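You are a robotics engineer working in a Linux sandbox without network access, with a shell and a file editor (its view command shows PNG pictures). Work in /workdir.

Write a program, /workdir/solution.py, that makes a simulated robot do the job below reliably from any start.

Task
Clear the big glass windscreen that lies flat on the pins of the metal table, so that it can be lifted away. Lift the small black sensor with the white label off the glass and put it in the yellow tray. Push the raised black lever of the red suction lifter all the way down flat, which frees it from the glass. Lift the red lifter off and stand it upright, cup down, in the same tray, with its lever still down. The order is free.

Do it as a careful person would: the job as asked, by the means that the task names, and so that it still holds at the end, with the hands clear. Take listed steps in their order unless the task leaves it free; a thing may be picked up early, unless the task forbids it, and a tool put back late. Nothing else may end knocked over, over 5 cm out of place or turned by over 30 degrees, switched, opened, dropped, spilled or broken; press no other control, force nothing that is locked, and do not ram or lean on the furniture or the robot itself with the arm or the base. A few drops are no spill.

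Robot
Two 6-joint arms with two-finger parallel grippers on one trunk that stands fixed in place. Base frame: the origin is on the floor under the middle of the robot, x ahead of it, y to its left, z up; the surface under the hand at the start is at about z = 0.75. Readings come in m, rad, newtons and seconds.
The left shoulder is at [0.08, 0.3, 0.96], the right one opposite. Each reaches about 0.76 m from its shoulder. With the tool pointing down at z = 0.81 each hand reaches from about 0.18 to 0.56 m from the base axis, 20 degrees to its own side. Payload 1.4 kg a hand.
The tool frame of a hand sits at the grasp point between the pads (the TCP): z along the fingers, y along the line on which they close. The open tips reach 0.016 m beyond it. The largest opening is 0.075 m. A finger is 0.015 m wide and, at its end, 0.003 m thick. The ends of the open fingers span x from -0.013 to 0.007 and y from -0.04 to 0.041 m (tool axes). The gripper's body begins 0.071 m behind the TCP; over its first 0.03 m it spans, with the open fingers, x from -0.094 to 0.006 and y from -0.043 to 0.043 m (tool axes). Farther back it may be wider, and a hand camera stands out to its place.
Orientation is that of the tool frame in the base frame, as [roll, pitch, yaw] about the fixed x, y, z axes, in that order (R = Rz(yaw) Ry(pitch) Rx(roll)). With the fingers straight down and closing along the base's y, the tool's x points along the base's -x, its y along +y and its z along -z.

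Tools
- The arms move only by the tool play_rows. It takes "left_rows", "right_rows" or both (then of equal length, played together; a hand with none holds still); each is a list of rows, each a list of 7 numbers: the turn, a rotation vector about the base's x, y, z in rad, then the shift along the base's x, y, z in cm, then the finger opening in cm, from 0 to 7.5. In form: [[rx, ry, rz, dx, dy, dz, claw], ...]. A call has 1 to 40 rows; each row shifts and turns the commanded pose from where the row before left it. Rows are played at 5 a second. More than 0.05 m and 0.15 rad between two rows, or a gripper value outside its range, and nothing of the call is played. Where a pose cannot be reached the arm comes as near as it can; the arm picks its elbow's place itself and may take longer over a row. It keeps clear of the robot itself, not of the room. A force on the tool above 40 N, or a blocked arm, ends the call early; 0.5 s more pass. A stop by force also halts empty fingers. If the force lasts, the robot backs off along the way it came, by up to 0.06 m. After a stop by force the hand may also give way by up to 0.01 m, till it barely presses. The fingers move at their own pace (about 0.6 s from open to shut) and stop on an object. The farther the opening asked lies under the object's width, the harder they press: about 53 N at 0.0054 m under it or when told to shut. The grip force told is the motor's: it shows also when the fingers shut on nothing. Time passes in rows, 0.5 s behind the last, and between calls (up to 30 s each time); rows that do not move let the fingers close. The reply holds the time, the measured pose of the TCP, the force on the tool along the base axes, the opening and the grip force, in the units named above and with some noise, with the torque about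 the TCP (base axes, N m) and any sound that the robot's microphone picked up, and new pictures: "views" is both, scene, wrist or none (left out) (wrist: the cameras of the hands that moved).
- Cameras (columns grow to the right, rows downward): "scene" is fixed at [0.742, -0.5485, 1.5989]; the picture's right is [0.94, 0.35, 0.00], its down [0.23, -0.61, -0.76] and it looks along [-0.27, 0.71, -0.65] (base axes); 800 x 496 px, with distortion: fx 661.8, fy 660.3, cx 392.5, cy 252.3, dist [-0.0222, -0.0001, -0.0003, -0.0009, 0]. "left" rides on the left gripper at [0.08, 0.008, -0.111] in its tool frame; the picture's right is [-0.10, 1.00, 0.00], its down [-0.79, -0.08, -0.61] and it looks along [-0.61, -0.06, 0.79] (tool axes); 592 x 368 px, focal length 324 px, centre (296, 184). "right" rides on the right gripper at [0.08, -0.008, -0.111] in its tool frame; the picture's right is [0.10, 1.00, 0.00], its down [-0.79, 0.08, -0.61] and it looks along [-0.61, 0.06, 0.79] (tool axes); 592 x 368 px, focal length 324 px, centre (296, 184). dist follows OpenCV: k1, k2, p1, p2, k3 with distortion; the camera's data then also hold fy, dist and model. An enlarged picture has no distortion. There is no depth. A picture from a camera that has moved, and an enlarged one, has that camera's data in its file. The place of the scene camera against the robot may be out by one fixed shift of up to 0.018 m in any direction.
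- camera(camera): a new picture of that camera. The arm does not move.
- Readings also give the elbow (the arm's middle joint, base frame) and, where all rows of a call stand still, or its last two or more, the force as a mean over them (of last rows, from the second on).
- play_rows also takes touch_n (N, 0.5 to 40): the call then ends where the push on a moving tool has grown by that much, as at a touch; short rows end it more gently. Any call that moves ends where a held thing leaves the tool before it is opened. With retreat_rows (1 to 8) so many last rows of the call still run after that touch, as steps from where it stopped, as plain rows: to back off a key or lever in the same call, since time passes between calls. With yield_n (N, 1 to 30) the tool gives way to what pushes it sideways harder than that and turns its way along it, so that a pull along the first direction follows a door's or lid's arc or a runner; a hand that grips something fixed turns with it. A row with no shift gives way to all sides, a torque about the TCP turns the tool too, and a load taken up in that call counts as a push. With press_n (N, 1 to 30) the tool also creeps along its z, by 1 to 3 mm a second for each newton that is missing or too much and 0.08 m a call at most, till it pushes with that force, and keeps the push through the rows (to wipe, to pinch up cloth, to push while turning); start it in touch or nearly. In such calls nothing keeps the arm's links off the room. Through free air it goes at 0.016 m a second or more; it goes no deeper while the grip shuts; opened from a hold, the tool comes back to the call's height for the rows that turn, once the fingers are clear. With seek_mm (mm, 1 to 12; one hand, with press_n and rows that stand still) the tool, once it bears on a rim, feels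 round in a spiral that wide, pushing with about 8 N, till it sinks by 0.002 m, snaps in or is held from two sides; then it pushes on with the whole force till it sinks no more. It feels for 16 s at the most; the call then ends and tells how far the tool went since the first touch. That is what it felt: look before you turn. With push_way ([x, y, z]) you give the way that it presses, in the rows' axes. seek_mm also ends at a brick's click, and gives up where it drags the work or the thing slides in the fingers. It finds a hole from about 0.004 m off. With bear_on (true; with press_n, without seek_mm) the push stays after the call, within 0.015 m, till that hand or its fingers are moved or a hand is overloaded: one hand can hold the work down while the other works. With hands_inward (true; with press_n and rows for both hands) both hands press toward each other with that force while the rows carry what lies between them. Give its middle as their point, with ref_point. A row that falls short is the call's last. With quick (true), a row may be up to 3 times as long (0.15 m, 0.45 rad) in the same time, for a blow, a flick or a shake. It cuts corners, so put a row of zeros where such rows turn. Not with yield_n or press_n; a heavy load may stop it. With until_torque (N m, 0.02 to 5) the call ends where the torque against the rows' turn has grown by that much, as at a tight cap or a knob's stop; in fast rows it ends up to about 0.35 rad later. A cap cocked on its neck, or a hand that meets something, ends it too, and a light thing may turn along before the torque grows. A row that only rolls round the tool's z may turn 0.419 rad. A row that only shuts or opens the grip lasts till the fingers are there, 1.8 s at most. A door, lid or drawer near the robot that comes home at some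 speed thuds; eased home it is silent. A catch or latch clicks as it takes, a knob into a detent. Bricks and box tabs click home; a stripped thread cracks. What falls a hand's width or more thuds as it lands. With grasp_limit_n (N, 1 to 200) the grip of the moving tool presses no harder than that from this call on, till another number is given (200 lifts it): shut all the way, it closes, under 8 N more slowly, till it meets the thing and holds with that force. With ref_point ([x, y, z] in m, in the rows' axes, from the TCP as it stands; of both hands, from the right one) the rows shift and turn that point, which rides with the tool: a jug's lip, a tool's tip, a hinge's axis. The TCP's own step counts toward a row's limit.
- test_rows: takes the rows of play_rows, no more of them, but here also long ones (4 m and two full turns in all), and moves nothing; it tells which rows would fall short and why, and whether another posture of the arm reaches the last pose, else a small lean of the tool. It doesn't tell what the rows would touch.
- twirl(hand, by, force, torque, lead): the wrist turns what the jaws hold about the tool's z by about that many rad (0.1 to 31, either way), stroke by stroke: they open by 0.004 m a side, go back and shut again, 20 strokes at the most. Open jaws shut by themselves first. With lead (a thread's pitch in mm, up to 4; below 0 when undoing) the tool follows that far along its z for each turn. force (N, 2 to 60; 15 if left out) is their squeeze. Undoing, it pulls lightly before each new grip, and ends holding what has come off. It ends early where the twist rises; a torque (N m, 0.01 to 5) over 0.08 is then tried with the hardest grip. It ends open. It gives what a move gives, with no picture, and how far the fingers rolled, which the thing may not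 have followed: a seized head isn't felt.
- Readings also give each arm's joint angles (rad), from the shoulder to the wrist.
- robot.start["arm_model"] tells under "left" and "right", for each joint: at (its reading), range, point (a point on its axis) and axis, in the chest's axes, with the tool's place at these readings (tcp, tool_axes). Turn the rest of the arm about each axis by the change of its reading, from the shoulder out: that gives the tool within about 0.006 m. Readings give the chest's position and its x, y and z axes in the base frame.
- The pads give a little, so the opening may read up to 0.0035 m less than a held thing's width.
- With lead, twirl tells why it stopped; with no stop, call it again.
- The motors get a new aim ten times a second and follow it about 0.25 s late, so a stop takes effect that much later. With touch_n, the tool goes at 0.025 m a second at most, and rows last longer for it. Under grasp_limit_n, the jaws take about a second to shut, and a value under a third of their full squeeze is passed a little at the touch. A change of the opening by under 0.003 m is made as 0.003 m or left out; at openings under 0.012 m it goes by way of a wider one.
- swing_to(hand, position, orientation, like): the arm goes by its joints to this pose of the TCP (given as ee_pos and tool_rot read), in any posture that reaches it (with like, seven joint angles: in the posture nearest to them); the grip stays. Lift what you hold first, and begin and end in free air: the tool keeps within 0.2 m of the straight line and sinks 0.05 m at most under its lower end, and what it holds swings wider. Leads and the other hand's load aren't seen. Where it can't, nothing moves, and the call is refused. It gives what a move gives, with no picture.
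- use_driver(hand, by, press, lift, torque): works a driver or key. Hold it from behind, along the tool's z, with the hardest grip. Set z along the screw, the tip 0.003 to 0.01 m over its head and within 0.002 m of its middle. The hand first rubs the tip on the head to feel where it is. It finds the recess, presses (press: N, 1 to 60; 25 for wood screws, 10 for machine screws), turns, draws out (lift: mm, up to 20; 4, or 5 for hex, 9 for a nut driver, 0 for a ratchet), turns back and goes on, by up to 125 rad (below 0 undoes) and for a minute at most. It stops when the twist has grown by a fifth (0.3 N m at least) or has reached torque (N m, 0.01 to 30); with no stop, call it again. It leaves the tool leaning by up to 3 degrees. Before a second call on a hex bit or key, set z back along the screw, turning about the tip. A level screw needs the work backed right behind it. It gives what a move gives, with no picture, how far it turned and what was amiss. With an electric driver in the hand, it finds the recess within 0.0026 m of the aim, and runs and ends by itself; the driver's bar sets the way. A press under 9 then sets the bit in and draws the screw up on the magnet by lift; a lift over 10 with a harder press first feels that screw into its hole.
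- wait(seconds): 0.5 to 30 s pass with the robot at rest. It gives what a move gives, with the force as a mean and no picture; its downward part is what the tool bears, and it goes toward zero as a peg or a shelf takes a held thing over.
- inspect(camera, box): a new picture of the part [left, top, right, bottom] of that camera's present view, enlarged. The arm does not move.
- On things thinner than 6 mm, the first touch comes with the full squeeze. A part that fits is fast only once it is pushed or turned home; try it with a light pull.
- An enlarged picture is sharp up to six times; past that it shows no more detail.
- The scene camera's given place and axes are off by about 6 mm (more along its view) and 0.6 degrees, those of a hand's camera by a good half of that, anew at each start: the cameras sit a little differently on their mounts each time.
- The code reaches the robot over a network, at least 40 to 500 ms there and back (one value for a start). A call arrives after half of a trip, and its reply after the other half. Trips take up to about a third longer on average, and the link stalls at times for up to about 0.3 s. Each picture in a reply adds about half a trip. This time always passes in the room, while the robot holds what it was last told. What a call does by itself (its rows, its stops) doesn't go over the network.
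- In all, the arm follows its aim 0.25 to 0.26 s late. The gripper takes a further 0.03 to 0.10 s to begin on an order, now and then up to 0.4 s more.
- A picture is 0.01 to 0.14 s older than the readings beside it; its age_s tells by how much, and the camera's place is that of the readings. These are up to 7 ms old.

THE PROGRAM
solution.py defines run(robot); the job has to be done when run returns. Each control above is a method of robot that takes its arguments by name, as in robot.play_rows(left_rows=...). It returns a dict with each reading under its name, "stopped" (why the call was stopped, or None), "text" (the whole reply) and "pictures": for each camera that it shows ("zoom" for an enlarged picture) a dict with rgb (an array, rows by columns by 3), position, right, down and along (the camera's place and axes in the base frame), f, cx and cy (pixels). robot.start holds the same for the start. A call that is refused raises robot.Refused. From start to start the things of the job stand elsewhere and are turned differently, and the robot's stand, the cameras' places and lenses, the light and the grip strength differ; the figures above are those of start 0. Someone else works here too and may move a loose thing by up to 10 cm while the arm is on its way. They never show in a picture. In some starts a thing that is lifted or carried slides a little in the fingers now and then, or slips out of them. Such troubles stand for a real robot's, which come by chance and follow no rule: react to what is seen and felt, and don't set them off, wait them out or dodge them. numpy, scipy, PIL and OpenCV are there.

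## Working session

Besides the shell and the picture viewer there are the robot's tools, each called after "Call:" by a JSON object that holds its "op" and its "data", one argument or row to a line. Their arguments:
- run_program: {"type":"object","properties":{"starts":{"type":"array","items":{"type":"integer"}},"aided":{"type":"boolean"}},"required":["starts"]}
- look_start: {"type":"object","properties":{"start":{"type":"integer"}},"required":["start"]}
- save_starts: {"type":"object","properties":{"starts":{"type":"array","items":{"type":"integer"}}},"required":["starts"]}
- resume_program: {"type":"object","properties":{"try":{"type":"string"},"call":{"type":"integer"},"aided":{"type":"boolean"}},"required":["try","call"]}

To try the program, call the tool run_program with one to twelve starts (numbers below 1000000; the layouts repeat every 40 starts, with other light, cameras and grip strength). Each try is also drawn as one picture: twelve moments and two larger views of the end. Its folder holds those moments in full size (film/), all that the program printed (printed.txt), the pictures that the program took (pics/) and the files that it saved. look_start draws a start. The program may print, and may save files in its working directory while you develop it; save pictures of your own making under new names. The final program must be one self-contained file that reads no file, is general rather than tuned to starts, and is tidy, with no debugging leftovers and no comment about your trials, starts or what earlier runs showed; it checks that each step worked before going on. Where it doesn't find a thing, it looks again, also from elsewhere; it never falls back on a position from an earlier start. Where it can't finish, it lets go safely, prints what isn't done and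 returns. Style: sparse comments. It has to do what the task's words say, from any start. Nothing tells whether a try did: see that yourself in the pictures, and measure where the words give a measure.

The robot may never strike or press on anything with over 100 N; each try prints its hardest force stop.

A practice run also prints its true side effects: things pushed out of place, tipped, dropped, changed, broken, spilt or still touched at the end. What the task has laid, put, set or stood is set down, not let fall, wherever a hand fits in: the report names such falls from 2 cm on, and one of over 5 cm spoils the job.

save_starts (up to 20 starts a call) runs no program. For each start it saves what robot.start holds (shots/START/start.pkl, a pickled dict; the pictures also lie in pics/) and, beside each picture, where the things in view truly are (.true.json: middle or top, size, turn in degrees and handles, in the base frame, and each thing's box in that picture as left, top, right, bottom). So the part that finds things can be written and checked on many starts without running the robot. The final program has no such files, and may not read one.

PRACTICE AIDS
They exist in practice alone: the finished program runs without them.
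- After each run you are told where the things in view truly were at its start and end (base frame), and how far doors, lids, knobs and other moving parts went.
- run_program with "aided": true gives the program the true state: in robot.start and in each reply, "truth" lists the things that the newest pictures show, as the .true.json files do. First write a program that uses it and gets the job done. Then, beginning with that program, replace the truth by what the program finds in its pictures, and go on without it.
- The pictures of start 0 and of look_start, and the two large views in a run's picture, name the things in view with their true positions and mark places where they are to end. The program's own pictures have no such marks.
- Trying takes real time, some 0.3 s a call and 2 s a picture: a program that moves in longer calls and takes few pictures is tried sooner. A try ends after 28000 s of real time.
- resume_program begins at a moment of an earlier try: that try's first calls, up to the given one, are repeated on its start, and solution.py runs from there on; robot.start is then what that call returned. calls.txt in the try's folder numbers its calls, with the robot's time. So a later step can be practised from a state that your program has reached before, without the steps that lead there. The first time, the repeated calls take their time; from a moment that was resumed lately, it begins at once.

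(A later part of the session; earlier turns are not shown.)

Call:
{"op": "run_program", "data": {
  "starts": [214,215,216,217,218,219,220,221,222,223,224,225]
}}

```text
start 214: the program ran to its end; ended at 436 s after 172 calls; force stops 0; side effects: none; picture: runs/040_start214/film.png
truly, at the start (base frame, m): rain sensor middle [0.74, -0.12, 0.984], turned -125.0 degrees; kit tray top [0.387, 0.025, 0.754], turned 39.0 degrees; red lifter lever middle [0.604, 0.106, 1.014], turned to 51.9 degrees (shut 0.0, open 52.0); suction lifter middle [0.62, 0.106, 1.005], turned -90.0 degrees; near stop roller middle [0.494, -0.19, 0.901], turned to 0.0 degrees (shut 0.0, open 360.0); far stop roller middle [0.494, -0.56, 0.901], turned to 0.0 degrees (shut 0.0, open 360.0); kit tray middle [0.387, 0.025, 0.767], turned 39.0 degrees; glass feeler middle [0.74, 0.42, 0.88], slid to 0.0108 (shut 0.0, open 0.025)
truly, at the end (base frame, m): rain sensor middle [0.315, 0.007, 0.765], turned -141.0 degrees; kit tray top [0.388, 0.025, 0.754], turned 39.0 degrees; red lifter lever middle [0.39, 0.028, 0.791], turned to -0.0 degrees (shut 0.0, open 52.0); suction lifter middle [0.415, 0.038, 0.802], turned -68.0 degrees; far stop roller middle [0.494, -0.56, 0.901], turned to 0.0 degrees (shut 0.0, open 360.0)
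truly, parts that move: red lifter lever turns from 0 (shut) to 52 (open) degrees: 51.9 at the start, 0 to 51.9 on the way, -0 at the end; near stop roller turns from 0 (shut) to 360 (open) degrees: 0 at the start, 0 to 0 on the way, 0 at the end; far stop roller turns from 0 (shut) to 360 (open) degrees: 0 at the start, 0 to 0 on the way, 0 at the end; glass feeler slides from 0 (shut) to 25 (open) mm: 10.8 at the start, 10.8 to 10.8 on the way, 10.8 at the end
Done.

start 215: the program ran to its end; ended at 287 s after 132 calls; force stops 0; side effects: none; picture: runs/040_start215/film.png
truly, at the start (base frame, m): rain sensor middle [0.72, -0.096, 0.985], turned 116.0 degrees; kit tray top [0.473, 0.181, 0.754], turned -43.0 degrees; red lifter lever middle [0.654, 0.156, 1.014], turned to 51.9 degrees (shut 0.0, open 52.0); suction lifter middle [0.67, 0.156, 1.005], turned -90.0 degrees; kit tray middle [0.473, 0.181, 0.767], turned -43.0 degrees; near stop roller middle [0.544, -0.14, 0.901], turned to 0.0 degrees (shut 0.0, open 360.0); far stop roller middle [0.544, -0.51, 0.901], turned to 0.0 degrees (shut 0.0, open 360.0); glass feeler middle [0.79, 0.47, 0.88], slid to 0.0108 (shut 0.0, open 0.025)
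truly, at the end (base frame, m): rain sensor middle [0.405, 0.202, 0.765], turned 158.0 degrees; kit tray top [0.474, 0.182, 0.754], turned -43.0 degrees; red lifter lever middle [0.476, 0.16, 0.791], turned to -0.0 degrees (shut 0.0, open 52.0); suction lifter middle [0.498, 0.176, 0.802], turned -52.0 degrees
truly, parts that move: red lifter lever turns from 0 (shut) to 52 (open) degrees: 51.9 at the start, -0 to 51.9 on the way, -0 at the end; near stop roller turns from 0 (shut) to 360 (open) degrees: 0 at the start, 0 to 0 on the way, 0 at the end; far stop roller turns from 0 (shut) to 360 (open) degrees: 0 at the start, 0 to 0 on the way, 0 at the end; glass feeler slides from 0 (shut) to 25 (open) mm: 10.8 at the start, 10.8 to 10.8 on the way, 10.8 at the end
Done.

start 216: the program ran to its end; ended at 352 s after 141 calls; force stops 0; side effects: none; picture: runs/040_start216/film.png
truly, at the start (base frame, m): rain sensor middle [0.726, -0.014, 0.981], turned 70.0 degrees; kit tray top [0.411, 0.037, 0.754], turned -2.0 degrees; red lifter lever middle [0.654, 0.156, 1.014], turned to 51.9 degrees (shut 0.0, open 52.0); suction lifter middle [0.67, 0.156, 1.005], turned -90.0 degrees; near stop roller middle [0.544, -0.14, 0.901], turned to 0.0 degrees (shut 0.0, open 360.0); far stop roller middle [0.544, -0.51, 0.901], turned to 0.0 degrees (shut 0.0, open 360.0); kit tray middle [0.411, 0.037, 0.767], turned -2.0 degrees; glass feeler middle [0.79, 0.47, 0.88], slid to 0.0108 (shut 0.0, open 0.025)
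truly, at the end (base frame, m): rain sensor middle [0.352, 0.067, 0.765], turned -23.0 degrees; kit tray top [0.413, 0.036, 0.754], turned -2.0 degrees; red lifter lever middle [0.417, 0.04, 0.791], turned to -0.0 degrees (shut 0.0, open 52.0); suction lifter middle [0.442, 0.03, 0.802], turned -112.0 degrees
truly, parts that move: red lifter lever turns from 0 (shut) to 52 (open) degrees: 51.9 at the start, -0 to 51.9 on the way, -0 at the end; near stop roller turns from 0 (shut) to 360 (open) degrees: 0 at the start, 0 to 0 on the way, 0 at the end; far stop roller turns from 0 (shut) to 360 (open) degrees: 0 at the start, 0 to 0 on the way, 0 at the end; glass feeler slides from 0 (shut) to 25 (open) mm: 10.8 at the start, 10.8 to 10.8 on the way, 10.8 at the end
Done.

start 217: the program ran to its end; ended at 315 s after 127 calls; force stops 0; side effects: none; picture: runs/040_start217/film.png
truly, at the start (base frame, m): rain sensor middle [0.461, -0.607, 0.983], turned 92.0 degrees; kit tray top [0.217, -0.251, 0.754], turned 152.0 degrees; red lifter lever middle [0.538, -0.388, 1.014], turned to 51.9 degrees (shut 0.0, open 52.0); suction lifter middle [0.548, -0.399, 1.005], turned -135.0 degrees; near stop roller middle [0.25, -0.519, 0.901], turned to 0.0 degrees (shut 0.0, open 360.0); far stop roller middle [-0.011, -0.781, 0.901], turned to 0.0 degrees (shut 0.0, open 360.0); kit tray middle [0.217, -0.251, 0.767], turned 152.0 degrees
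truly, at the end (base frame, m): rain sensor middle [0.286, -0.324, 0.765], turned 128.0 degrees; kit tray top [0.245, -0.266, 0.754], turned 151.0 degrees; red lifter lever middle [0.235, -0.228, 0.791], turned to -0.0 degrees (shut 0.0, open 52.0); suction lifter middle [0.227, -0.254, 0.802], turned 162.0 degrees; near stop roller middle [0.25, -0.519, 0.901], turned to 0.0 degrees (shut 0.0, open 360.0); far stop roller middle [-0.011, -0.781, 0.901], turned to 0.0 degrees (shut 0.0, open 360.0); black-edged windscreen middle [0.519, -0.934, 0.937], turned 135.0 degrees
truly, parts that move: red lifter lever turns from 0 (shut) to 52 (open) degrees: 51.9 at the start, 0 to 51.9 on the way, -0 at the end; near stop roller turns from 0 (shut) to 360 (open) degrees: 0 at the start, 0 to 0 on the way, 0 at the end; far stop roller turns from 0 (shut) to 360 (open) degrees: 0 at the start, 0 to 0 on the way, 0 at the end; glass feeler slides from 0 (shut) to 25 (open) mm: 10.8 at the start, 10.8 to 10.8 on the way, 10.8 at the end
Done.

start 218: the program ran to its end; ended at 292 s after 121 calls; force stops 0; side effects: none; picture: runs/040_start218/film.png
truly, at the start (base frame, m): rain sensor middle [0.665, -0.066, 0.984], turned -28.0 degrees; kit tray top [0.364, -0.087, 0.754], turned -93.0 degrees; red lifter lever middle [0.654, 0.156, 1.014], turned to 51.9 degrees (shut 0.0, open 52.0); suction lifter middle [0.67, 0.156, 1.005], turned -90.0 degrees; near stop roller middle [0.544, -0.14, 0.901], turned to 0.0 degrees (shut 0.0, open 360.0); kit tray middle [0.364, -0.087, 0.767], turned -93.0 degrees; far stop roller middle [0.544, -0.51, 0.901], turned to 0.0 degrees (shut 0.0, open 360.0)
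truly, at the end (base frame, m): rain sensor middle [0.399, -0.156, 0.765], turned 88.0 degrees; kit tray top [0.37, -0.093, 0.754], turned -93.0 degrees; red lifter lever middle [0.34, -0.071, 0.791], turned to -0.0 degrees (shut 0.0, open 52.0); suction lifter middle [0.366, -0.065, 0.802], turned -77.0 degrees; far stop roller middle [0.544, -0.51, 0.901], turned to 0.0 degrees (shut 0.0, open 360.0)
truly, parts that move: red lifter lever turns from 0 (shut) to 52 (open) degrees: 51.9 at the start, 0 to 51.9 on the way, -0 at the end; near stop roller turns from 0 (shut) to 360 (open) degrees: 0 at the start, 0 to 0 on the way, 0 at the end; far stop roller turns from 0 (shut) to 360 (open) degrees: 0 at the start, 0 to 0 on the way, 0 at the end; glass feeler slides from 0 (shut) to 25 (open) mm: 10.8 at the start, 10.8 to 10.8 on the way, 10.8 at the end
Done.

start 219: the program ran to its end; ended at 332 s after 149 calls; force stops 0; side effects: none; picture: runs/040_start219/film.png
truly, at the start (base frame, m): rain sensor middle [0.748, -0.179, 0.982], turned 18.0 degrees; kit tray top [0.32, -0.093, 0.754], turned -112.0 degrees; red lifter lever middle [0.604, 0.006, 1.014], turned to 51.9 degrees (shut 0.0, open 52.0); suction lifter middle [0.62, 0.006, 1.005], turned -90.0 degrees; near stop roller middle [0.494, -0.29, 0.901], turned to 0.0 degrees (shut 0.0, open 360.0); kit tray middle [0.32, -0.093, 0.767], turned -112.0 degrees; far stop roller middle [0.494, -0.66, 0.901], turned to 0.0 degrees (shut 0.0, open 360.0)
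truly, at the end (base frame, m): rain sensor middle [0.324, -0.159, 0.765], turned 81.0 degrees; red lifter lever middle [0.301, -0.063, 0.791], turned to -0.0 degrees (shut 0.0, open 52.0); suction lifter middle [0.327, -0.07, 0.802], turned -105.0 degrees; far stop roller middle [0.494, -0.66, 0.901], turned to 0.0 degrees (shut 0.0, open 360.0); near stop roller middle [0.494, -0.29, 0.901], turned to 0.0 degrees (shut 0.0, open 360.0)
truly, parts that move: red lifter lever turns from 0 (shut) to 52 (open) degrees: 51.9 at the start, -0 to 51.9 on the way, -0 at the end; near stop roller turns from 0 (shut) to 360 (open) degrees: 0 at the start, 0 to 0 on the way, 0 at the end; far stop roller turns from 0 (shut) to 360 (open) degrees: 0 at the start, 0 to 0 on the way, 0 at the end; glass feeler slides from 0 (shut) to 25 (open) mm: 10.8 at the start, 10.8 to 10.8 on the way, 10.8 at the end
Done.

start 220: the program ran to its end; ended at 373 s after 145 calls; force stops 0; side effects: none; picture: runs/040_start220/film.png
truly, at the start (base frame, m): rain sensor middle [0.694, -0.126, 0.978], turned 102.0 degrees; kit tray top [0.298, -0.07, 0.754], turned -109.0 degrees; red lifter lever middle [0.604, 0.006, 1.014], turned to 51.9 degrees (shut 0.0, open 52.0); suction lifter middle [0.62, 0.006, 1.005], turned -90.0 degrees; near stop roller middle [0.494, -0.29, 0.901], turned to 0.0 degrees (shut 0.0, open 360.0); kit tray middle [0.298, -0.07, 0.767], turned -109.0 degrees; glass feeler middle [0.74, 0.32, 0.88], slid to 0.0108 (shut 0.0, open 0.025)
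truly, at the end (base frame, m): rain sensor middle [0.358, -0.028, 0.765], turned -125.0 degrees; kit tray top [0.301, -0.069, 0.754], turned -109.0 degrees; red lifter lever middle [0.263, -0.095, 0.791], turned to -0.0 degrees (shut 0.0, open 52.0); suction lifter middle [0.29, -0.092, 0.802], turned -84.0 degrees; far stop roller middle [0.494, -0.66, 0.901], turned to 0.0 degrees (shut 0.0, open 360.0); near stop roller middle [0.494, -0.29, 0.901], turned to 0.0 degrees (shut 0.0, open 360.0)
truly, parts that move: red lifter lever turns from 0 (shut) to 52 (open) degrees: 51.9 at the start, -0 to 51.9 on the way, -0 at the end; near stop roller turns from 0 (shut) to 360 (open) degrees: 0 at the start, 0 to 0 on the way, 0 at the end; glass feeler slides from 0 (shut) to 25 (open) mm: 10.8 at the start, 10.8 to 10.8 on the way, 10.8 at the end; far stop roller turns from 0 (shut) to 360 (open) degrees: 0 at the start, 0 to 0 on the way, 0 at the end
Done.

start 221: the program ran to its end; ended at 308 s after 128 calls; force stops 0; side effects: none; picture: runs/040_start221/film.png
truly, at the start (base frame, m): rain sensor middle [0.665, -0.111, 0.983], turned -140.0 degrees; kit tray top [0.391, -0.076, 0.754], turned 140.0 degrees; red lifter lever middle [0.704, 0.106, 1.014], turned to 51.9 degrees (shut 0.0, open 52.0); suction lifter middle [0.72, 0.106, 1.005], turned -90.0 degrees; near stop roller middle [0.594, -0.19, 0.901], turned to 0.0 degrees (shut 0.0, open 360.0); kit tray middle [0.391, -0.076, 0.767], turned 140.0 degrees; far stop roller middle [0.594, -0.56, 0.901], turned to 0.0 degrees (shut 0.0, open 360.0)
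truly, at the end (base frame, m): rain sensor middle [0.366, -0.008, 0.765], turned -50.0 degrees; kit tray top [0.391, -0.077, 0.754], turned 140.0 degrees; red lifter lever middle [0.399, -0.077, 0.791], turned to -0.0 degrees (shut 0.0, open 52.0); suction lifter middle [0.414, -0.099, 0.802], turned -146.0 degrees; far stop roller middle [0.594, -0.56, 0.901], turned to 0.0 degrees (shut 0.0, open 360.0)
truly, parts that move: red lifter lever turns from 0 (shut) to 52 (open) degrees: 51.9 at the start, -0 to 51.9 on the way, -0 at the end; near stop roller turns from 0 (shut) to 360 (open) degrees: 0 at the start, 0 to 0 on the way, 0 at the end; far stop roller turns from 0 (shut) to 360 (open) degrees: 0 at the start, 0 to 0 on the way, 0 at the end; glass feeler slides from 0 (shut) to 25 (open) mm: 10.8 at the start, 10.8 to 10.8 on the way, 10.8 at the end
Done.

start 222: the program ran to its end; ended at 257 s after 122 calls; force stops 0; side effects: none; picture: runs/040_start222/film.png
truly, at the start (base frame, m): rain sensor middle [0.622, -0.155, 0.983], turned -171.0 degrees; kit tray top [0.408, -0.145, 0.754], turned 167.0 degrees; red lifter lever middle [0.654, 0.056, 1.014], turned to 51.9 degrees (shut 0.0, open 52.0); suction lifter middle [0.67, 0.056, 1.005], turned -90.0 degrees; near stop roller middle [0.544, -0.24, 0.901], turned to 0.0 degrees (shut 0.0, open 360.0); kit tray middle [0.408, -0.145, 0.767], turned 167.0 degrees; far stop roller middle [0.544, -0.61, 0.901], turned to 0.0 degrees (shut 0.0, open 360.0)
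truly, at the end (base frame, m): rain sensor middle [0.352, -0.099, 0.765], turned 168.0 degrees; kit tray top [0.408, -0.145, 0.754], turned 167.0 degrees; red lifter lever middle [0.409, -0.157, 0.791], turned to -0.0 degrees (shut 0.0, open 52.0); suction lifter middle [0.436, -0.159, 0.802], turned -96.0 degrees; far stop roller middle [0.544, -0.61, 0.901], turned to 0.0 degrees (shut 0.0, open 360.0)
truly, parts that move: red lifter lever turns from 0 (shut) to 52 (open) degrees: 51.9 at the start, -0 to 51.9 on the way, -0 at the end; near stop roller turns from 0 (shut) to 360 (open) degrees: 0 at the start, 0 to 0 on the way, 0 at the end; far stop roller turns from 0 (shut) to 360 (open) degrees: 0 at the start, 0 to 0 on the way, 0 at the end; glass feeler slides from 0 (shut) to 25 (open) mm: 10.8 at the start, 10.8 to 10.8 on the way, 10.8 at the end
Done.

start 223: the program ran to its end; ended at 330 s after 150 calls; force stops 0; side effects: none; picture: runs/040_start223/film.png
truly, at the start (base frame, m): rain sensor middle [0.695, -0.133, 0.984], turned -78.0 degrees; kit tray top [0.333, -0.101, 0.754], turned -4.0 degrees; red lifter lever middle [0.604, 0.106, 1.014], turned to 51.9 degrees (shut 0.0, open 52.0); suction lifter middle [0.62, 0.106, 1.005], turned -90.0 degrees; near stop roller middle [0.494, -0.19, 0.901], turned to 0.0 degrees (shut 0.0, open 360.0); kit tray middle [0.333, -0.101, 0.767], turned -4.0 degrees; far stop roller middle [0.494, -0.56, 0.901], turned to 0.0 degrees (shut 0.0, open 360.0)
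truly, at the end (base frame, m): rain sensor middle [0.267, -0.125, 0.765], turned 19.0 degrees; kit tray top [0.332, -0.101, 0.754], turned -5.0 degrees; red lifter lever middle [0.335, -0.106, 0.791], turned to -0.0 degrees (shut 0.0, open 52.0); suction lifter middle [0.362, -0.101, 0.802], turned -78.0 degrees; far stop roller middle [0.494, -0.56, 0.901], turned to 0.0 degrees (shut 0.0, open 360.0)
truly, parts that move: red lifter lever turns from 0 (shut) to 52 (open) degrees: 51.9 at the start, -0 to 51.9 on the way, -0 at the end; near stop roller turns from 0 (shut) to 360 (open) degrees: 0 at the start, 0 to 0 on the way, 0 at the end; far stop roller turns from 0 (shut) to 360 (open) degrees: 0 at the start, 0 to 0 on the way, 0 at the end
Done.

start 224: the simulator could not run this start; take another

start 225: the program ran to its end; ended at 278 s after 127 calls; force stops 0; side effects: none; picture: runs/040_start225/film.png
truly, at the start (base frame, m): rain sensor middle [0.628, -0.148, 0.985], turned -12.0 degrees; kit tray top [0.444, 0.148, 0.754], turned 170.0 degrees; red lifter lever middle [0.654, 0.106, 1.014], turned to 51.9 degrees (shut 0.0, open 52.0); suction lifter middle [0.67, 0.106, 1.005], turned -90.0 degrees; near stop roller middle [0.544, -0.19, 0.901], turned to 0.0 degrees (shut 0.0, open 360.0); kit tray middle [0.444, 0.148, 0.767], turned 170.0 degrees; far stop roller middle [0.544, -0.56, 0.901], turned to 0.0 degrees (shut 0.0, open 360.0)
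truly, at the end (base frame, m): rain sensor middle [0.377, 0.131, 0.765], turned -16.0 degrees; kit tray top [0.445, 0.148, 0.754], turned 170.0 degrees; red lifter lever middle [0.456, 0.143, 0.791], turned to -0.0 degrees (shut 0.0, open 52.0); suction lifter middle [0.481, 0.153, 0.802], turned -68.0 degrees; far stop roller middle [0.544, -0.56, 0.901], turned to 0.0 degrees (shut 0.0, open 360.0)
truly, parts that move: red lifter lever turns from 0 (shut) to 52 (open) degrees: 51.9 at the start, -0 to 51.9 on the way, -0 at the end; near stop roller turns from 0 (shut) to 360 (open) degrees: 0 at the start, 0 to 0 on the way, 0 at the end; far stop roller turns from 0 (shut) to 360 (open) degrees: 0 at the start, 0 to 0 on the way, 0 at the end; glass feeler slides from 0 (shut) to 25 (open) mm: 10.8 at the start, 10.8 to 10.8 on the way, 10.8 at the end
Done.
```

```bash
cd /workdir && sed -n 520,1000p solution.py
```

```text
            self.absorb(lambda x: (position(self.frames(side, q, x=x)[-1]) - position(read)) / 0.005)
            self.absorb_fingertips(side, start)

    def droop(self, side, q, load):
        frames = forward(self.base[side], q)
        return FLEX * (HAND_WEIGHT * leverage(frames, HAND_MIDDLE) + load * leverage(frames, (0, 0, 0)))

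    def frames(self, side, q, load=0.0, x=None):
        """Where the links truly are at the readings q."""
        error = (self.x if x is None else x)[..., self.part[side]]
        base = shift(*np.moveaxis(error[..., 6:9], -1, 0)) @ self.base[side]
        return forward(base, q + error[..., :6] + self.droop(side, q, load))

    def readings(self, side, T, load=0.0):
        """The joint readings at which the tool truly has the pose T."""
        error = self.x[self.part[side]]
        q = backward(shift(*error[6:9]) @ self.base[side], T) - error[:6]
        return q - self.droop(side, q, load)

    def wrist_error(self, side):
        return self.x[self.part[side]][3]

    def camera(self, side, x=None):
        """A hand's camera in its tool frame."""
        return self.mount[side] @ twist((self.x if x is None else x)[..., self.part[side]][..., 9:])

    def scene_view(self, picture):
        return View(picture, lambda x: given_pose(picture) @ twist(x[..., self.part['scene']]))

    def hand_view(self, side, picture, q, load, free):
        joints = np.arange(6) + self.part[side].start
        self.P[joints, joints] += (0.12 * DEG) ** 2 * min(1, np.abs(q - self.last_view[side]).max())
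        self.last_view[side] = q
        return View(picture, lambda x: self.frames(side, q, load, x)[-1] @ self.camera(side, x), free)

    def pose(self, name, x=None):
        return self.anchor[name] @ twist((self.x if x is None else x)[..., self.part[name]])

    def put(self, name, T, spread=UNSEEN):
        part = self.part[name]
        self.anchor[name], self.x[part] = T, 0
        self.P[part, :] = self.P[:, part] = 0
        self.P[part, part] = np.diag(spread ** 2)

    def copy(self, name, to):
        new, old = self.part[to], self.part[name]
        self.anchor[to], self.x[new] = self.anchor[name], self.x[old]
        self.P[new, :] = self.P[old, :]
        self.P[:, new] = self.P[:, old]

    def linear(self, function, x):
        values = function(np.vstack([x, x + 1e-5 * np.eye(len(x))]))
        return values[0], (values[1:] - values[0]).T / 1e-5

    def absorb(self, residual, gate=np.inf):
        """Takes in a measurement whose residuals have unit variance, unless it is too surprising."""
        x = self.x
        for _ in range(3):
            value, H = self.linear(residual, x)
            value = value + H @ (self.x - x)
            weight = inverse(H @ self.P @ H.T + np.eye(len(value)))
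            x = self.x - self.P @ H.T @ weight @ value
        if value @ weight @ value > gate:
            return False
        self.x, self.P = x, self.P - self.P @ H.T @ weight @ H @ self.P
        return True

    def absorb_fingertips(self, side, reply):
        view, half = View(reply['pictures'][side], None), reply[side + '_gripper_width'] / 2 + 0.0015
        tips, seen = np.array([[0.0055, -half, 0.0155], [0.0055, half, 0.0155]]), fingertips(view.rgb, side)
        self.absorb(lambda x: (view.pixels(apply(inverse(self.camera(side, x)), tips)) - seen).reshape(len(x), 4), 25)

    # ------------------------------------------------------------ supports

    def station(self):
        """The frame of the fixture: under the lifter's first place, x leading across the glass."""
        T = self.pose('station')
        return shift(*position(T)[:2]) @ turn(Z, heading(T))

    def ground(self, support, x, y):
        if 'station' not in self.anchor:
            return np.where(np.hypot(x, y) > 0.35, LIFTER_SEAT, np.nan)
        across, along, _ = np.moveaxis(apply(inverse(self.station()), np.stack([x, y, 0 * x], -1)), -1, 0)
        if support == 'glass':
            return np.where((across > GLASS_EDGE - 0.02) & (across < 0.3) & (np.abs(along + 0.1) < 0.45),
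                            glass_height(along), np.nan)
        return np.where((across > TABLE_EDGE - 0.04) & (across < 0) & (np.abs(along) < 0.5), TABLE_TOP, np.nan)

    def over_tray(self, T):
        return 'tray' in self.anchor and (np.abs(position(inverse(self.pose('tray')) @ T)[:2]) < TRAY_HALF - 0.02).all()

    def support(self, name):
        if name not in self.anchor:
            return None
        T = self.pose(name)
        return 'glass' if T[Z, 3] > 0.88 else 'tray' if name != 'tray' and self.over_tray(T) else 'table'

    def supports(self, thing):
        return ('table',) if thing is TRAY else ('glass', 'table') if thing.name in self.anchor else ('glass',)

    def stowed(self, name):
        return self.support(name) == 'tray' and tilt(self.pose(name)) < ASKEW

    def resting(self, thing, support, x, y, yaw):
        if support != 'glass':
            in_tray = thing is not TRAY and self.over_tray(shift(x, y))
            return shift(x, y, TABLE_TOP + TRAY_FLOOR * in_tray) @ turn(Z, yaw)
        station = self.station() if 'station' in self.anchor else shift(x, y) @ turn(Z, yaw)
        across, along, _ = position(inverse(station) @ shift(x, y))
        slope = (glass_height(along + 0.001) - glass_height(along)) / 0.001
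        return station @ shift(across, along, glass_height(along)) @ turn(X, slope) @ turn(Z, yaw - heading(station))

    # ------------------------------------------------------------ sightings

    def fit(self, thing, view, T):
        """Fits the thing in the view, starting from its resting pose T."""
        seen = inverse(view.pose(self.x)) @ T
        _, H = self.linear(lambda x: untwist(inverse(seen) @ inverse(view.pose(x)) @ T), self.x)
        weights = inverse(np.linalg.cholesky(H @ self.P @ H.T + np.diag((UNSEEN * [2, 2, 1, 1, 1, 3]) ** 2)))
        return thing.fit(view, seen, lambda P: weights @ untwist(inverse(seen) @ P)) if seen[Z, 3] > 0.03 else Fit()

    def candidates(self, thing, view):
        """Resting poses, anywhere, at which the view may show the thing."""
        for support in self.supports(thing):
            for x, y, yaw in search(thing, view, view.pose(self.x), lambda x, y: self.ground(support, x, y)):
                if thing.two_way:
                    expected = heading(self.pose(thing.name)) if thing.name in self.anchor else np.arctan2(y, x)
                    yaw += np.pi * np.round((expected - yaw) / np.pi)
                yield from (self.resting(thing, support, x, y, yaw) @ other for other in thing.lookalikes)

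    def sight(self, thing, view, roam=True):
        """Whether the view shows the thing, at its last place or, with roam, anywhere. Takes in what it shows."""
        fit = self.fit(thing, view, self.pose(thing.name)) if thing.name in self.anchor else Fit()
        if roam and merit(fit) < 0.8:
            best = max((self.fit(thing, view, T) for T in self.candidates(thing, view)), key=merit, default=fit)
            fit = best if merit(best) > max(0.7, merit(fit) + 0.1) else fit
        if fit.quality < 0.55 or fit.extent < 0.2:
            return False
        Q, U = np.linalg.qr(fit.jacobian)
        floor = np.diag(np.r_[[0.3 * DEG] * 3, [0.0005 + 0.002 * fit.pose[Z, 3]] * 3] ** 2)
        eye = position(inverse(fit.pose))
        floor[3:, 3:] += np.outer(eye, eye) * (thing.grazing_error * (eye[:2] @ eye[:2]) / eye[Z] ** 2) ** 2
        whiten = inverse(np.linalg.cholesky(np.eye(6) + U @ floor @ U.T))

        def residual(x):
            off = untwist(inverse(view.pose(x) @ fit.pose) @ self.pose(thing.name, x))
            return (off @ U.T + Q.T @ fit.left) @ whiten.T

        if thing.name in self.anchor and self.absorb(residual, gate=30):
            return True
        if not roam or merit(fit) < 0.7:
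            return False
        T = view.pose(self.x) @ fit.pose
        rest = self.resting(thing, 'glass' if T[Z, 3] > 0.88 else 'table', *position(T)[:2], heading(T))
        contents = {name: inverse(self.pose('tray')) @ self.pose(name) for name in BODIES
                    if thing is TRAY and self.support(name) == 'tray'}
        self.put(thing.name, *((rest, UNSEEN) if tilt(inverse(rest) @ T) < ASKEW else (T, ADRIFT)))
        self.absorb(residual)
        for name, relative in contents.items():
            self.put(name, self.pose('tray') @ relative)
        if 'station' not in self.anchor and thing is LIFTER:
            self.copy('lifter', 'station')
        return True

    def hold(self, picture, side, hold):
        """The hold on the lifter, as the hand's camera shows it."""
        view, spread, fits = View(picture, None), np.r_[np.array([3, 8, 3]) * DEG, 0.008, 0.012, 0.008], []
        for slid in (0, -0.015, 0.015, -0.03, 0.03):
            expected = inverse(shift(y=slid) @ hold @ self.camera(side))
            fits.append(LIFTER.fit(view, expected, lambda P: untwist(inverse(expected) @ P) / spread))
            if merit(fits[-1]) > 0.9:
                break
        best = max(fits, key=merit)
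        return inverse(self.camera(side) @ best.pose) if merit(best) > 0.5 else hold


# ---------------------------------------------------------------- clearance

def strand(points, radius, spacing=0.012):
    """Spheres (x, y, z, radius) along a polyline."""
    points = np.array(points, float)
    runs = [np.linspace(a, b, 2 + int(np.linalg.norm(b - a) / spacing))[1:] for a, b in zip(points, points[1:])]
    points = np.vstack([points[:1]] + runs)
    return np.c_[points, np.full(len(points), radius)]


def finger(sign, opening):
    y = opening / 2
    edges = [[(0.0055, y, 0.0155), (0.0055, y, -0.071)],
             [(0.0055, y + 0.003, 0.0155), (0.0055, y + 0.009, -0.02), (0.0055, y + 0.021, -0.06)],
             [(-0.004, y + 0.002, 0.0155), (-0.014, y + 0.005, 0), (-0.04, y + 0.013, -0.03), (-0.09, y + 0.02, -0.06)]]
    return np.vstack([strand(edge, 0, 0.016) for edge in edges]) * [1, sign, 1, 1]


def hand_spheres(opening, camera):
    housing = position(camera @ shift(z=-0.013))
    palm = [(0, -0.036, -0.08), (0, 0.036, -0.08), (-0.088, 0.036, -0.08), (-0.088, -0.036, -0.08), (0, -0.036, -0.08)]
    return np.vstack([finger(-1, opening), finger(1, opening), strand(palm, 0.008, 0.025),
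                      strand([(-0.044, 0, -0.125), (-0.044, 0, -0.175)], 0.038, 0.03),
                      strand([(-0.02, 0, -0.125), housing], 0.006, 0.02), [[*housing, 0.016]]])


SHELF_EDGE = 0.156
LINK_SPHERES = {1: strand([(0, 0, 0), (0, 0, UPPER_ARM)], 0.045, 0.06),
                2: strand([(-0.03, 0, 0), (-0.05, 0, 0.06), (0, 0, FOREARM)], 0.04, 0.05),
                3: np.array([[-0.03, 0, 0.04, 0.04]]),
                4: np.array([[-0.05, 0, 0, 0.04]])}
LIFTER_SPHERES = np.c_[np.vstack([ring(CUP_RADIUS, 0, 28), ring(0.03, 0, 6),
                                  [(-LEVER_LENGTH, y, PIVOT_HEIGHT - 0.003) for y in (-0.013, 0.013)]]), np.zeros(36)]
SENSOR_SPHERES = np.vstack([strand([(*(SENSOR_HALF - 0.004) * (x, y), z)
                                    for x, y in ((-1, -1), (1, -1), (1, 1), (-1, 1), (-1, -1))], 0, 0.015)
                            for z in (0, SENSOR_HEIGHT)])


def spheres_at(T, spheres):
    points = apply(T, spheres[:, :3])
    return np.concatenate([points, np.broadcast_to(spheres[:, 3:], points.shape[:-1] + (1,))], -1)


def block(frame, x, y, z, rounding=0.0):
    """An upright block between the given bounds in a frame."""
    bounds = np.array([x, y, z], float)
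    return inverse(frame @ shift(*bounds.mean(1))), (bounds[:, 1] - bounds[:, 0]) / 2, rounding


def post(frame, x, y, radius, z):
    return block(frame, (x - radius, x + radius), (y - radius, y + radius), z, radius)


def beyond_corner(a, b):
    return np.hypot(np.maximum(a, 0), np.maximum(b, 0)) + np.minimum(np.maximum(a, b), 0)


def distances(blocks, points):
    """From each point to the nearest block; negative inside."""
    nearest = np.full(points.shape[:-1], np.inf)
    for T, half, rounding in blocks:
        x, y, z = np.moveaxis(np.abs(points @ T[:3, :3].T + T[:3, 3]) - half + [rounding, rounding, 0], -1, 0)
        nearest = np.minimum(nearest, beyond_corner(beyond_corner(x, y) - rounding, z))
    return nearest


def gap(blocks, spheres):
    return (distances(blocks, spheres[..., :3]) - spheres[..., 3]).min(-1)


def fixture_blocks(station):
    blocks = [block(station, (TABLE_EDGE, 1), (-1.5, 0.6), (0.6, TABLE_TOP)),
              block(station, (-0.04, 1), (-1.5, 0.3), (TABLE_TOP, 0.92)),
              block(station, (-0.149, -0.103), (-0.75, -0.215), (TABLE_TOP, 0.808)),
              block(station, (-0.16, -0.09), (0.16, 0.21), (TABLE_TOP, 1.005)),
              *(post(station, -0.126, y, 0.031, (0.8, 1.0)) for y in (-0.291, -0.661))]
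    bounds = (0.32, 0.08, -0.1, -0.24, -0.4, -1.2)
    for high, low in zip(bounds, bounds[1:]):
        rise = glass_height(high) - glass_height(low)
        pane = station @ shift(0, low, glass_height(low) + 0.0005) @ turn(X, rise / (high - low))
        blocks.append(block(pane, (GLASS_EDGE, 1), (0, high - low), (-0.015, 0)))
    return blocks


def trunk_blocks():
    return [block(np.eye(4), (-0.1, SHELF_EDGE), (-0.43, 0.43), (0.8, 0.85)),
            post(np.eye(4), -0.03, 0, 0.04, (0.85, 2))]


def arm_blocks(frames):
    return [post(frames[1], 0, 0, 0.05, (-0.12, UPPER_ARM + 0.04)),
            post(frames[2], -0.02, 0, 0.07, (0, FOREARM + 0.06)),
            block(frames[-1], (-0.13, 0.1), (-0.06, 0.06), (-0.25, 0.016))]


def tray_blocks(T):
    (x, y), z = TRAY_HALF, (-0.02, TRAY_HEIGHT)
    return [block(T @ turn(Z, a), *sides, z) for a in (0, np.pi)
            for sides in (((x - TRAY_WALL, x), (-y, y)), ((-x, x), (y - TRAY_WALL, y)))]


def sensor_blocks(T):
    return [block(T, *np.outer(SENSOR_HALF, (-1, 1)), (-0.02, SENSOR_HEIGHT), 0.004)]


def lifter_blocks(T):
    return [post(T, 0, 0, CUP_RADIUS, (-0.02, 0.016)), post(T, 0, 0, 0.035, (0, 0.024)),
            post(T @ shift(z=BAR_HEIGHT) @ turn(X, np.pi / 2), 0, 0, BAR_RADIUS, (-BAR_HALF, BAR_HALF)),
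            *(post(T, 0, y, 0.009, (0, BAR_HEIGHT)) for y in (-0.0488, 0.0488))]


def lever_blocks(T, angle):
    return [block(T @ shift(z=PIVOT_HEIGHT) @ turn(Y, angle), (-LEVER_LENGTH, 0), (-0.013, 0.013), (-0.03, 0.003))]


# ---------------------------------------------------------------- one soft arm

STIFFNESS = np.array([80, 80, 80, 12, 10, 10.0])
FRICTION = np.array([0.22, 0.6, 0.35, 0.38, 0.2, 0.28]) * DEG
OPEN = 0.075
ELBOW_TIPS_OVER, ELBOW_AT_WORK, ELBOW_UNDER_WAY = 0.09, 0.22, 0.4
PARKED = dict(left=np.array([0.9, -0.5, 1.9, 0.45, 0, 0]), right=np.array([-0.9, -0.5, 1.9, 0.45, 0, 0]))


class Arm:
    def __init__(self, robot, side, belief):
        self.robot, self.side, self.belief = robot, side, belief
        self.base = belief.base[side]
        self.note(robot.start)
        self.goal, self.aim = self.q.copy(), self.q.copy()
        self.way, self.trim = np.zeros(6), np.zeros(6)
        self.claw, self.load = OPEN, 0.0
        self.held, self.hold = None, np.eye(4)
        self.lens = View(robot.start['pictures'][side], None)

    def state(self):
        """The opening of the fingers, and their cargo."""
        return (self.width, (self.held, self.hold)) if self.held else (self.claw, None)

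    def emptied(self):
        return bool(self.held) and self.width < 0.012

    def unhidden(self):
        """The part of the camera's picture that the fingers and their cargo leave free."""
        parts = [finger(sign, self.state()[0])[:, :3] for sign in (-1, 1)]
        if self.held:
            parts += [apply(inverse(self.hold), part) for part in BODIES[self.held]]
        return ~self.lens.cover(parts, inverse(self.belief.camera(self.side)))

    def note(self, reply):
        self.q = joint_angles(reply, self.side)
        self.width = reply[self.side + '_gripper_width']

    def tool(self, q=None):
        return self.belief.frames(self.side, self.q if q is None else q, self.load)[-1]

    def solve(self, T):
        return self.belief.readings(self.side, T, self.load)

    def reach(self, T):
        q = self.solve(T)
        if slack(q).min() < 0:
            raise Setback(f'the {self.side} arm cannot reach that')
        return bent(q, ELBOW_AT_WORK)

    def aims(self, path, force=(0, 0, 0)):
        """Commands that make up for the load and for the force that the fingers are to exert."""
        frames = forward(self.base, path)
        torque = -self.load * leverage(frames, (0, 0, 0))
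        for k, (F, axis) in enumerate(zip(frames, JOINT_AXES)):
            torque[:, k] += (np.cross(F[:, :3, axis], position(frames[-1]) - position(F)) * force).sum(-1)
        return path + torque / STIFFNESS + self.trim

    def swing(self, aim):
        T = forward(self.base, aim)[-1]
        reply = self.robot.swing_to(hand=self.side, position=position(T).tolist(),
                                    orientation=Rotation.from_matrix(T[:3, :3]).as_euler('xyz').tolist(),
                                    like=as_read(aim, self.side).tolist())
        self.aim = aim
        return reply

    def anchor(self, aim):
        """Rows are steps from the commanded pose; this pins that pose down."""
        with suppress(self.robot.Refused):
            self.note(self.swing(aim))

    def check(self, reply):
        """After a stop the arm holds its place, or draws back if its elbow is all but straight."""
        self.note(reply)
        trouble = reply['stopped'] or self.q[2] < ELBOW_TIPS_OVER and 'it is overstretched'
        if trouble:
            self.goal = bent(self.q, ELBOW_UNDER_WAY) - [0, 0.04 * (self.q[2] < ELBOW_UNDER_WAY), 0, 0, 0, 0]
            self.aim = self.aims(self.goal[None])[0] if self.load and not self.emptied() else self.goal.copy()
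            self.anchor(self.aim)
            raise Setback(f'the {self.side} arm had to stop ({trouble})')

    def play(self, aims, rest):
        aims = np.vstack([self.aim, aims])
        T = forward(self.base, aims)[-1]
        parts = 1 + np.maximum(np.linalg.norm(np.diff(position(T), axis=0), axis=1) // 0.045,
                               np.abs(np.diff(aims, axis=0)).sum(1) // 0.145).astype(int)
        aims = np.vstack([aims[:1]] + [np.linspace(a, b, n + 1)[1:] for a, b, n in zip(aims, aims[1:], parts)])
        T = forward(self.base, np.vstack([aims] + [aims[-1]] * rest))[-1]
        rows = np.c_[untwist(T[1:] @ inverse(T[:-1]))[:, :3], 100 * np.diff(position(T), axis=0),
                     np.full(len(T) - 1, 100 * self.claw)]
        for batch in np.array_split(rows, 1 + (len(rows) - 1) // 40):
            self.check(self.robot.play_rows(**{self.side + '_rows': batch.tolist()}))
        self.aim = aims[-1]

    def hop(self, aims):
        """Rows take the sag of a loaded wrist for a blockage and then let it sink; short swings do not."""
        for aim in aims[::-2][::-1]:
            try:
                self.check(self.swing(aim))
            except self.robot.Refused:
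                self.play(aim[None], 0)
        self.check(self.robot.wait(seconds=0.6))

    def send(self, aims, rest=1):
        aims = bent(np.clip(aims, JOINT_LOW - 0.03, JOINT_HIGH + 0.03), ELBOW_AT_WORK)
        if self.load:
            self.hop(aims)
        else:
            self.play(aims, rest)
        if self.emptied():
            raise Setback(f'the {self.held} slipped out of the fingers')

    def follow(self, path, pace=0.035, force=(0, 0, 0), rest=1):
        """Runs smoothly through joint readings, at about `pace` metres a row."""
        path = np.vstack([self.goal, path])
        steps = np.linalg.norm(np.diff(position(forward(self.base, path)[-1]), axis=0), axis=1)
        along = np.r_[0, np.cumsum(np.maximum(steps, 0.3 * np.abs(np.diff(path, axis=0)).max(1)) + 1e-9)]
        speed = np.ones(int(along[-1] / pace) + 3)
        speed[0], speed[-2:] = 0.5, (0.6, 0.25)
        marks = np.r_[0, np.cumsum(speed)] * along[-1] / speed.sum()
        path = np.stack([np.interp(marks, along, joint) for joint in path.T], 1)
        ways = []
        for step in np.diff(path, axis=0):
            self.way = np.clip(self.way + step / 0.002, -1, 1)
            ways.append(self.way)
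        self.goal = path[-1]
        self.send(self.aims(path[1:], force) + FRICTION * ways, rest)

    def miss(self):
        return position(self.tool()) - position(self.tool(self.goal))

    def settle(self, within=0.002, tries=4):
        for _ in range(tries):
            if np.linalg.norm(self.miss()) < within:
                break
            error = self.goal - self.q
            error -= error[2] * BENDING * (self.goal[2] < ELBOW_UNDER_WAY)
            way = np.where(np.abs(error) > 0.0015, np.sign(error), self.way)
            self.trim = np.clip(self.trim + np.where(way * self.way > 0, 0.9, 0.3) * error, -0.07, 0.07)
            self.way = way
            self.send(np.linspace(self.aim, self.aims(self.goal[None])[0] + FRICTION * way, 4)[1:])

    def slide(self, *poses, pace=0.012, force=(0, 0, 0)):
        """Moves the tool straight from pose to pose."""
        lines = [line(A, B)[1:] for A, B in zip([self.tool(self.goal), *poses], poses)]
        self.follow(self.reach(np.vstack(lines)), pace, force)

    def grip(self, claw):
        self.claw = claw
        self.send(self.aim[None], rest=3)

    def forget_cargo(self):
        self.held, self.hold, self.load = None, np.eye(4), 0.0


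# ---------------------------------------------------------------- plans

TIP, PINCH, BAR_GRIP = np.array([-0.002, 0, 0.015]), np.array([-0.002, 0, 0.009]), np.array([-0.003, 0, -0.002])
BAR_CLAW, LIFTER_WEIGHT, LEVER_PRESS = 0.048, 3.0, 0.056
LEVER_ARC, GRASP_LEANS = np.array([52, 42, 30, 15, 0]) * DEG, np.arange(0, 71, 5) * DEG
CUP_CORNERS, SENSOR_CORNER = np.transpose(grid((-0.026, 0.026), (-0.006, 0.006))), np.array([0.063, 0.038])
SENSOR_TIPS, TRAY_PULL = np.array([-16, 0, 12, 22, 32]) * DEG, 0.03
LEVERS = np.array([0.5, 0.5, 0.3, 0.2, 0.2, 0.1])
CARGO = dict(sensor=SENSOR_SPHERES, lifter=LIFTER_SPHERES)

Plan = namedtuple('Plan', 'cost arm stages hold claw', defaults=[np.inf, None, None, None, None])


def cheapest(plans):
    return min([Plan(), *plans], key=lambda plan: plan.cost)


def strain(value, least, ample):
    """0 for an ample value, 1 for the least that will do, prohibitive below that."""
    return np.where(value < least, np.inf, (np.maximum(ample - value, 0) / (ample - least)) ** 2)


def bearing(origin, target):
    way = position(target) - position(origin)
    return np.arctan2(way[..., Y], way[..., X])


def sensor_reach(azimuth):
    """From the sensor's middle to its edge."""
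    return 1 / np.maximum(np.abs(np.cos(azimuth)) / SENSOR_HALF[X], np.abs(np.sin(azimuth)) / SENSOR_HALF[Y])


def tipped(hold, half, angle):
    """Tips a thing over a bottom edge, so that the hand that holds it leans less by the angle."""
    edge = turn(Z, heading(hold @ turn(Y, -np.pi / 2))) @ shift(x=np.copysign(half, angle))
```

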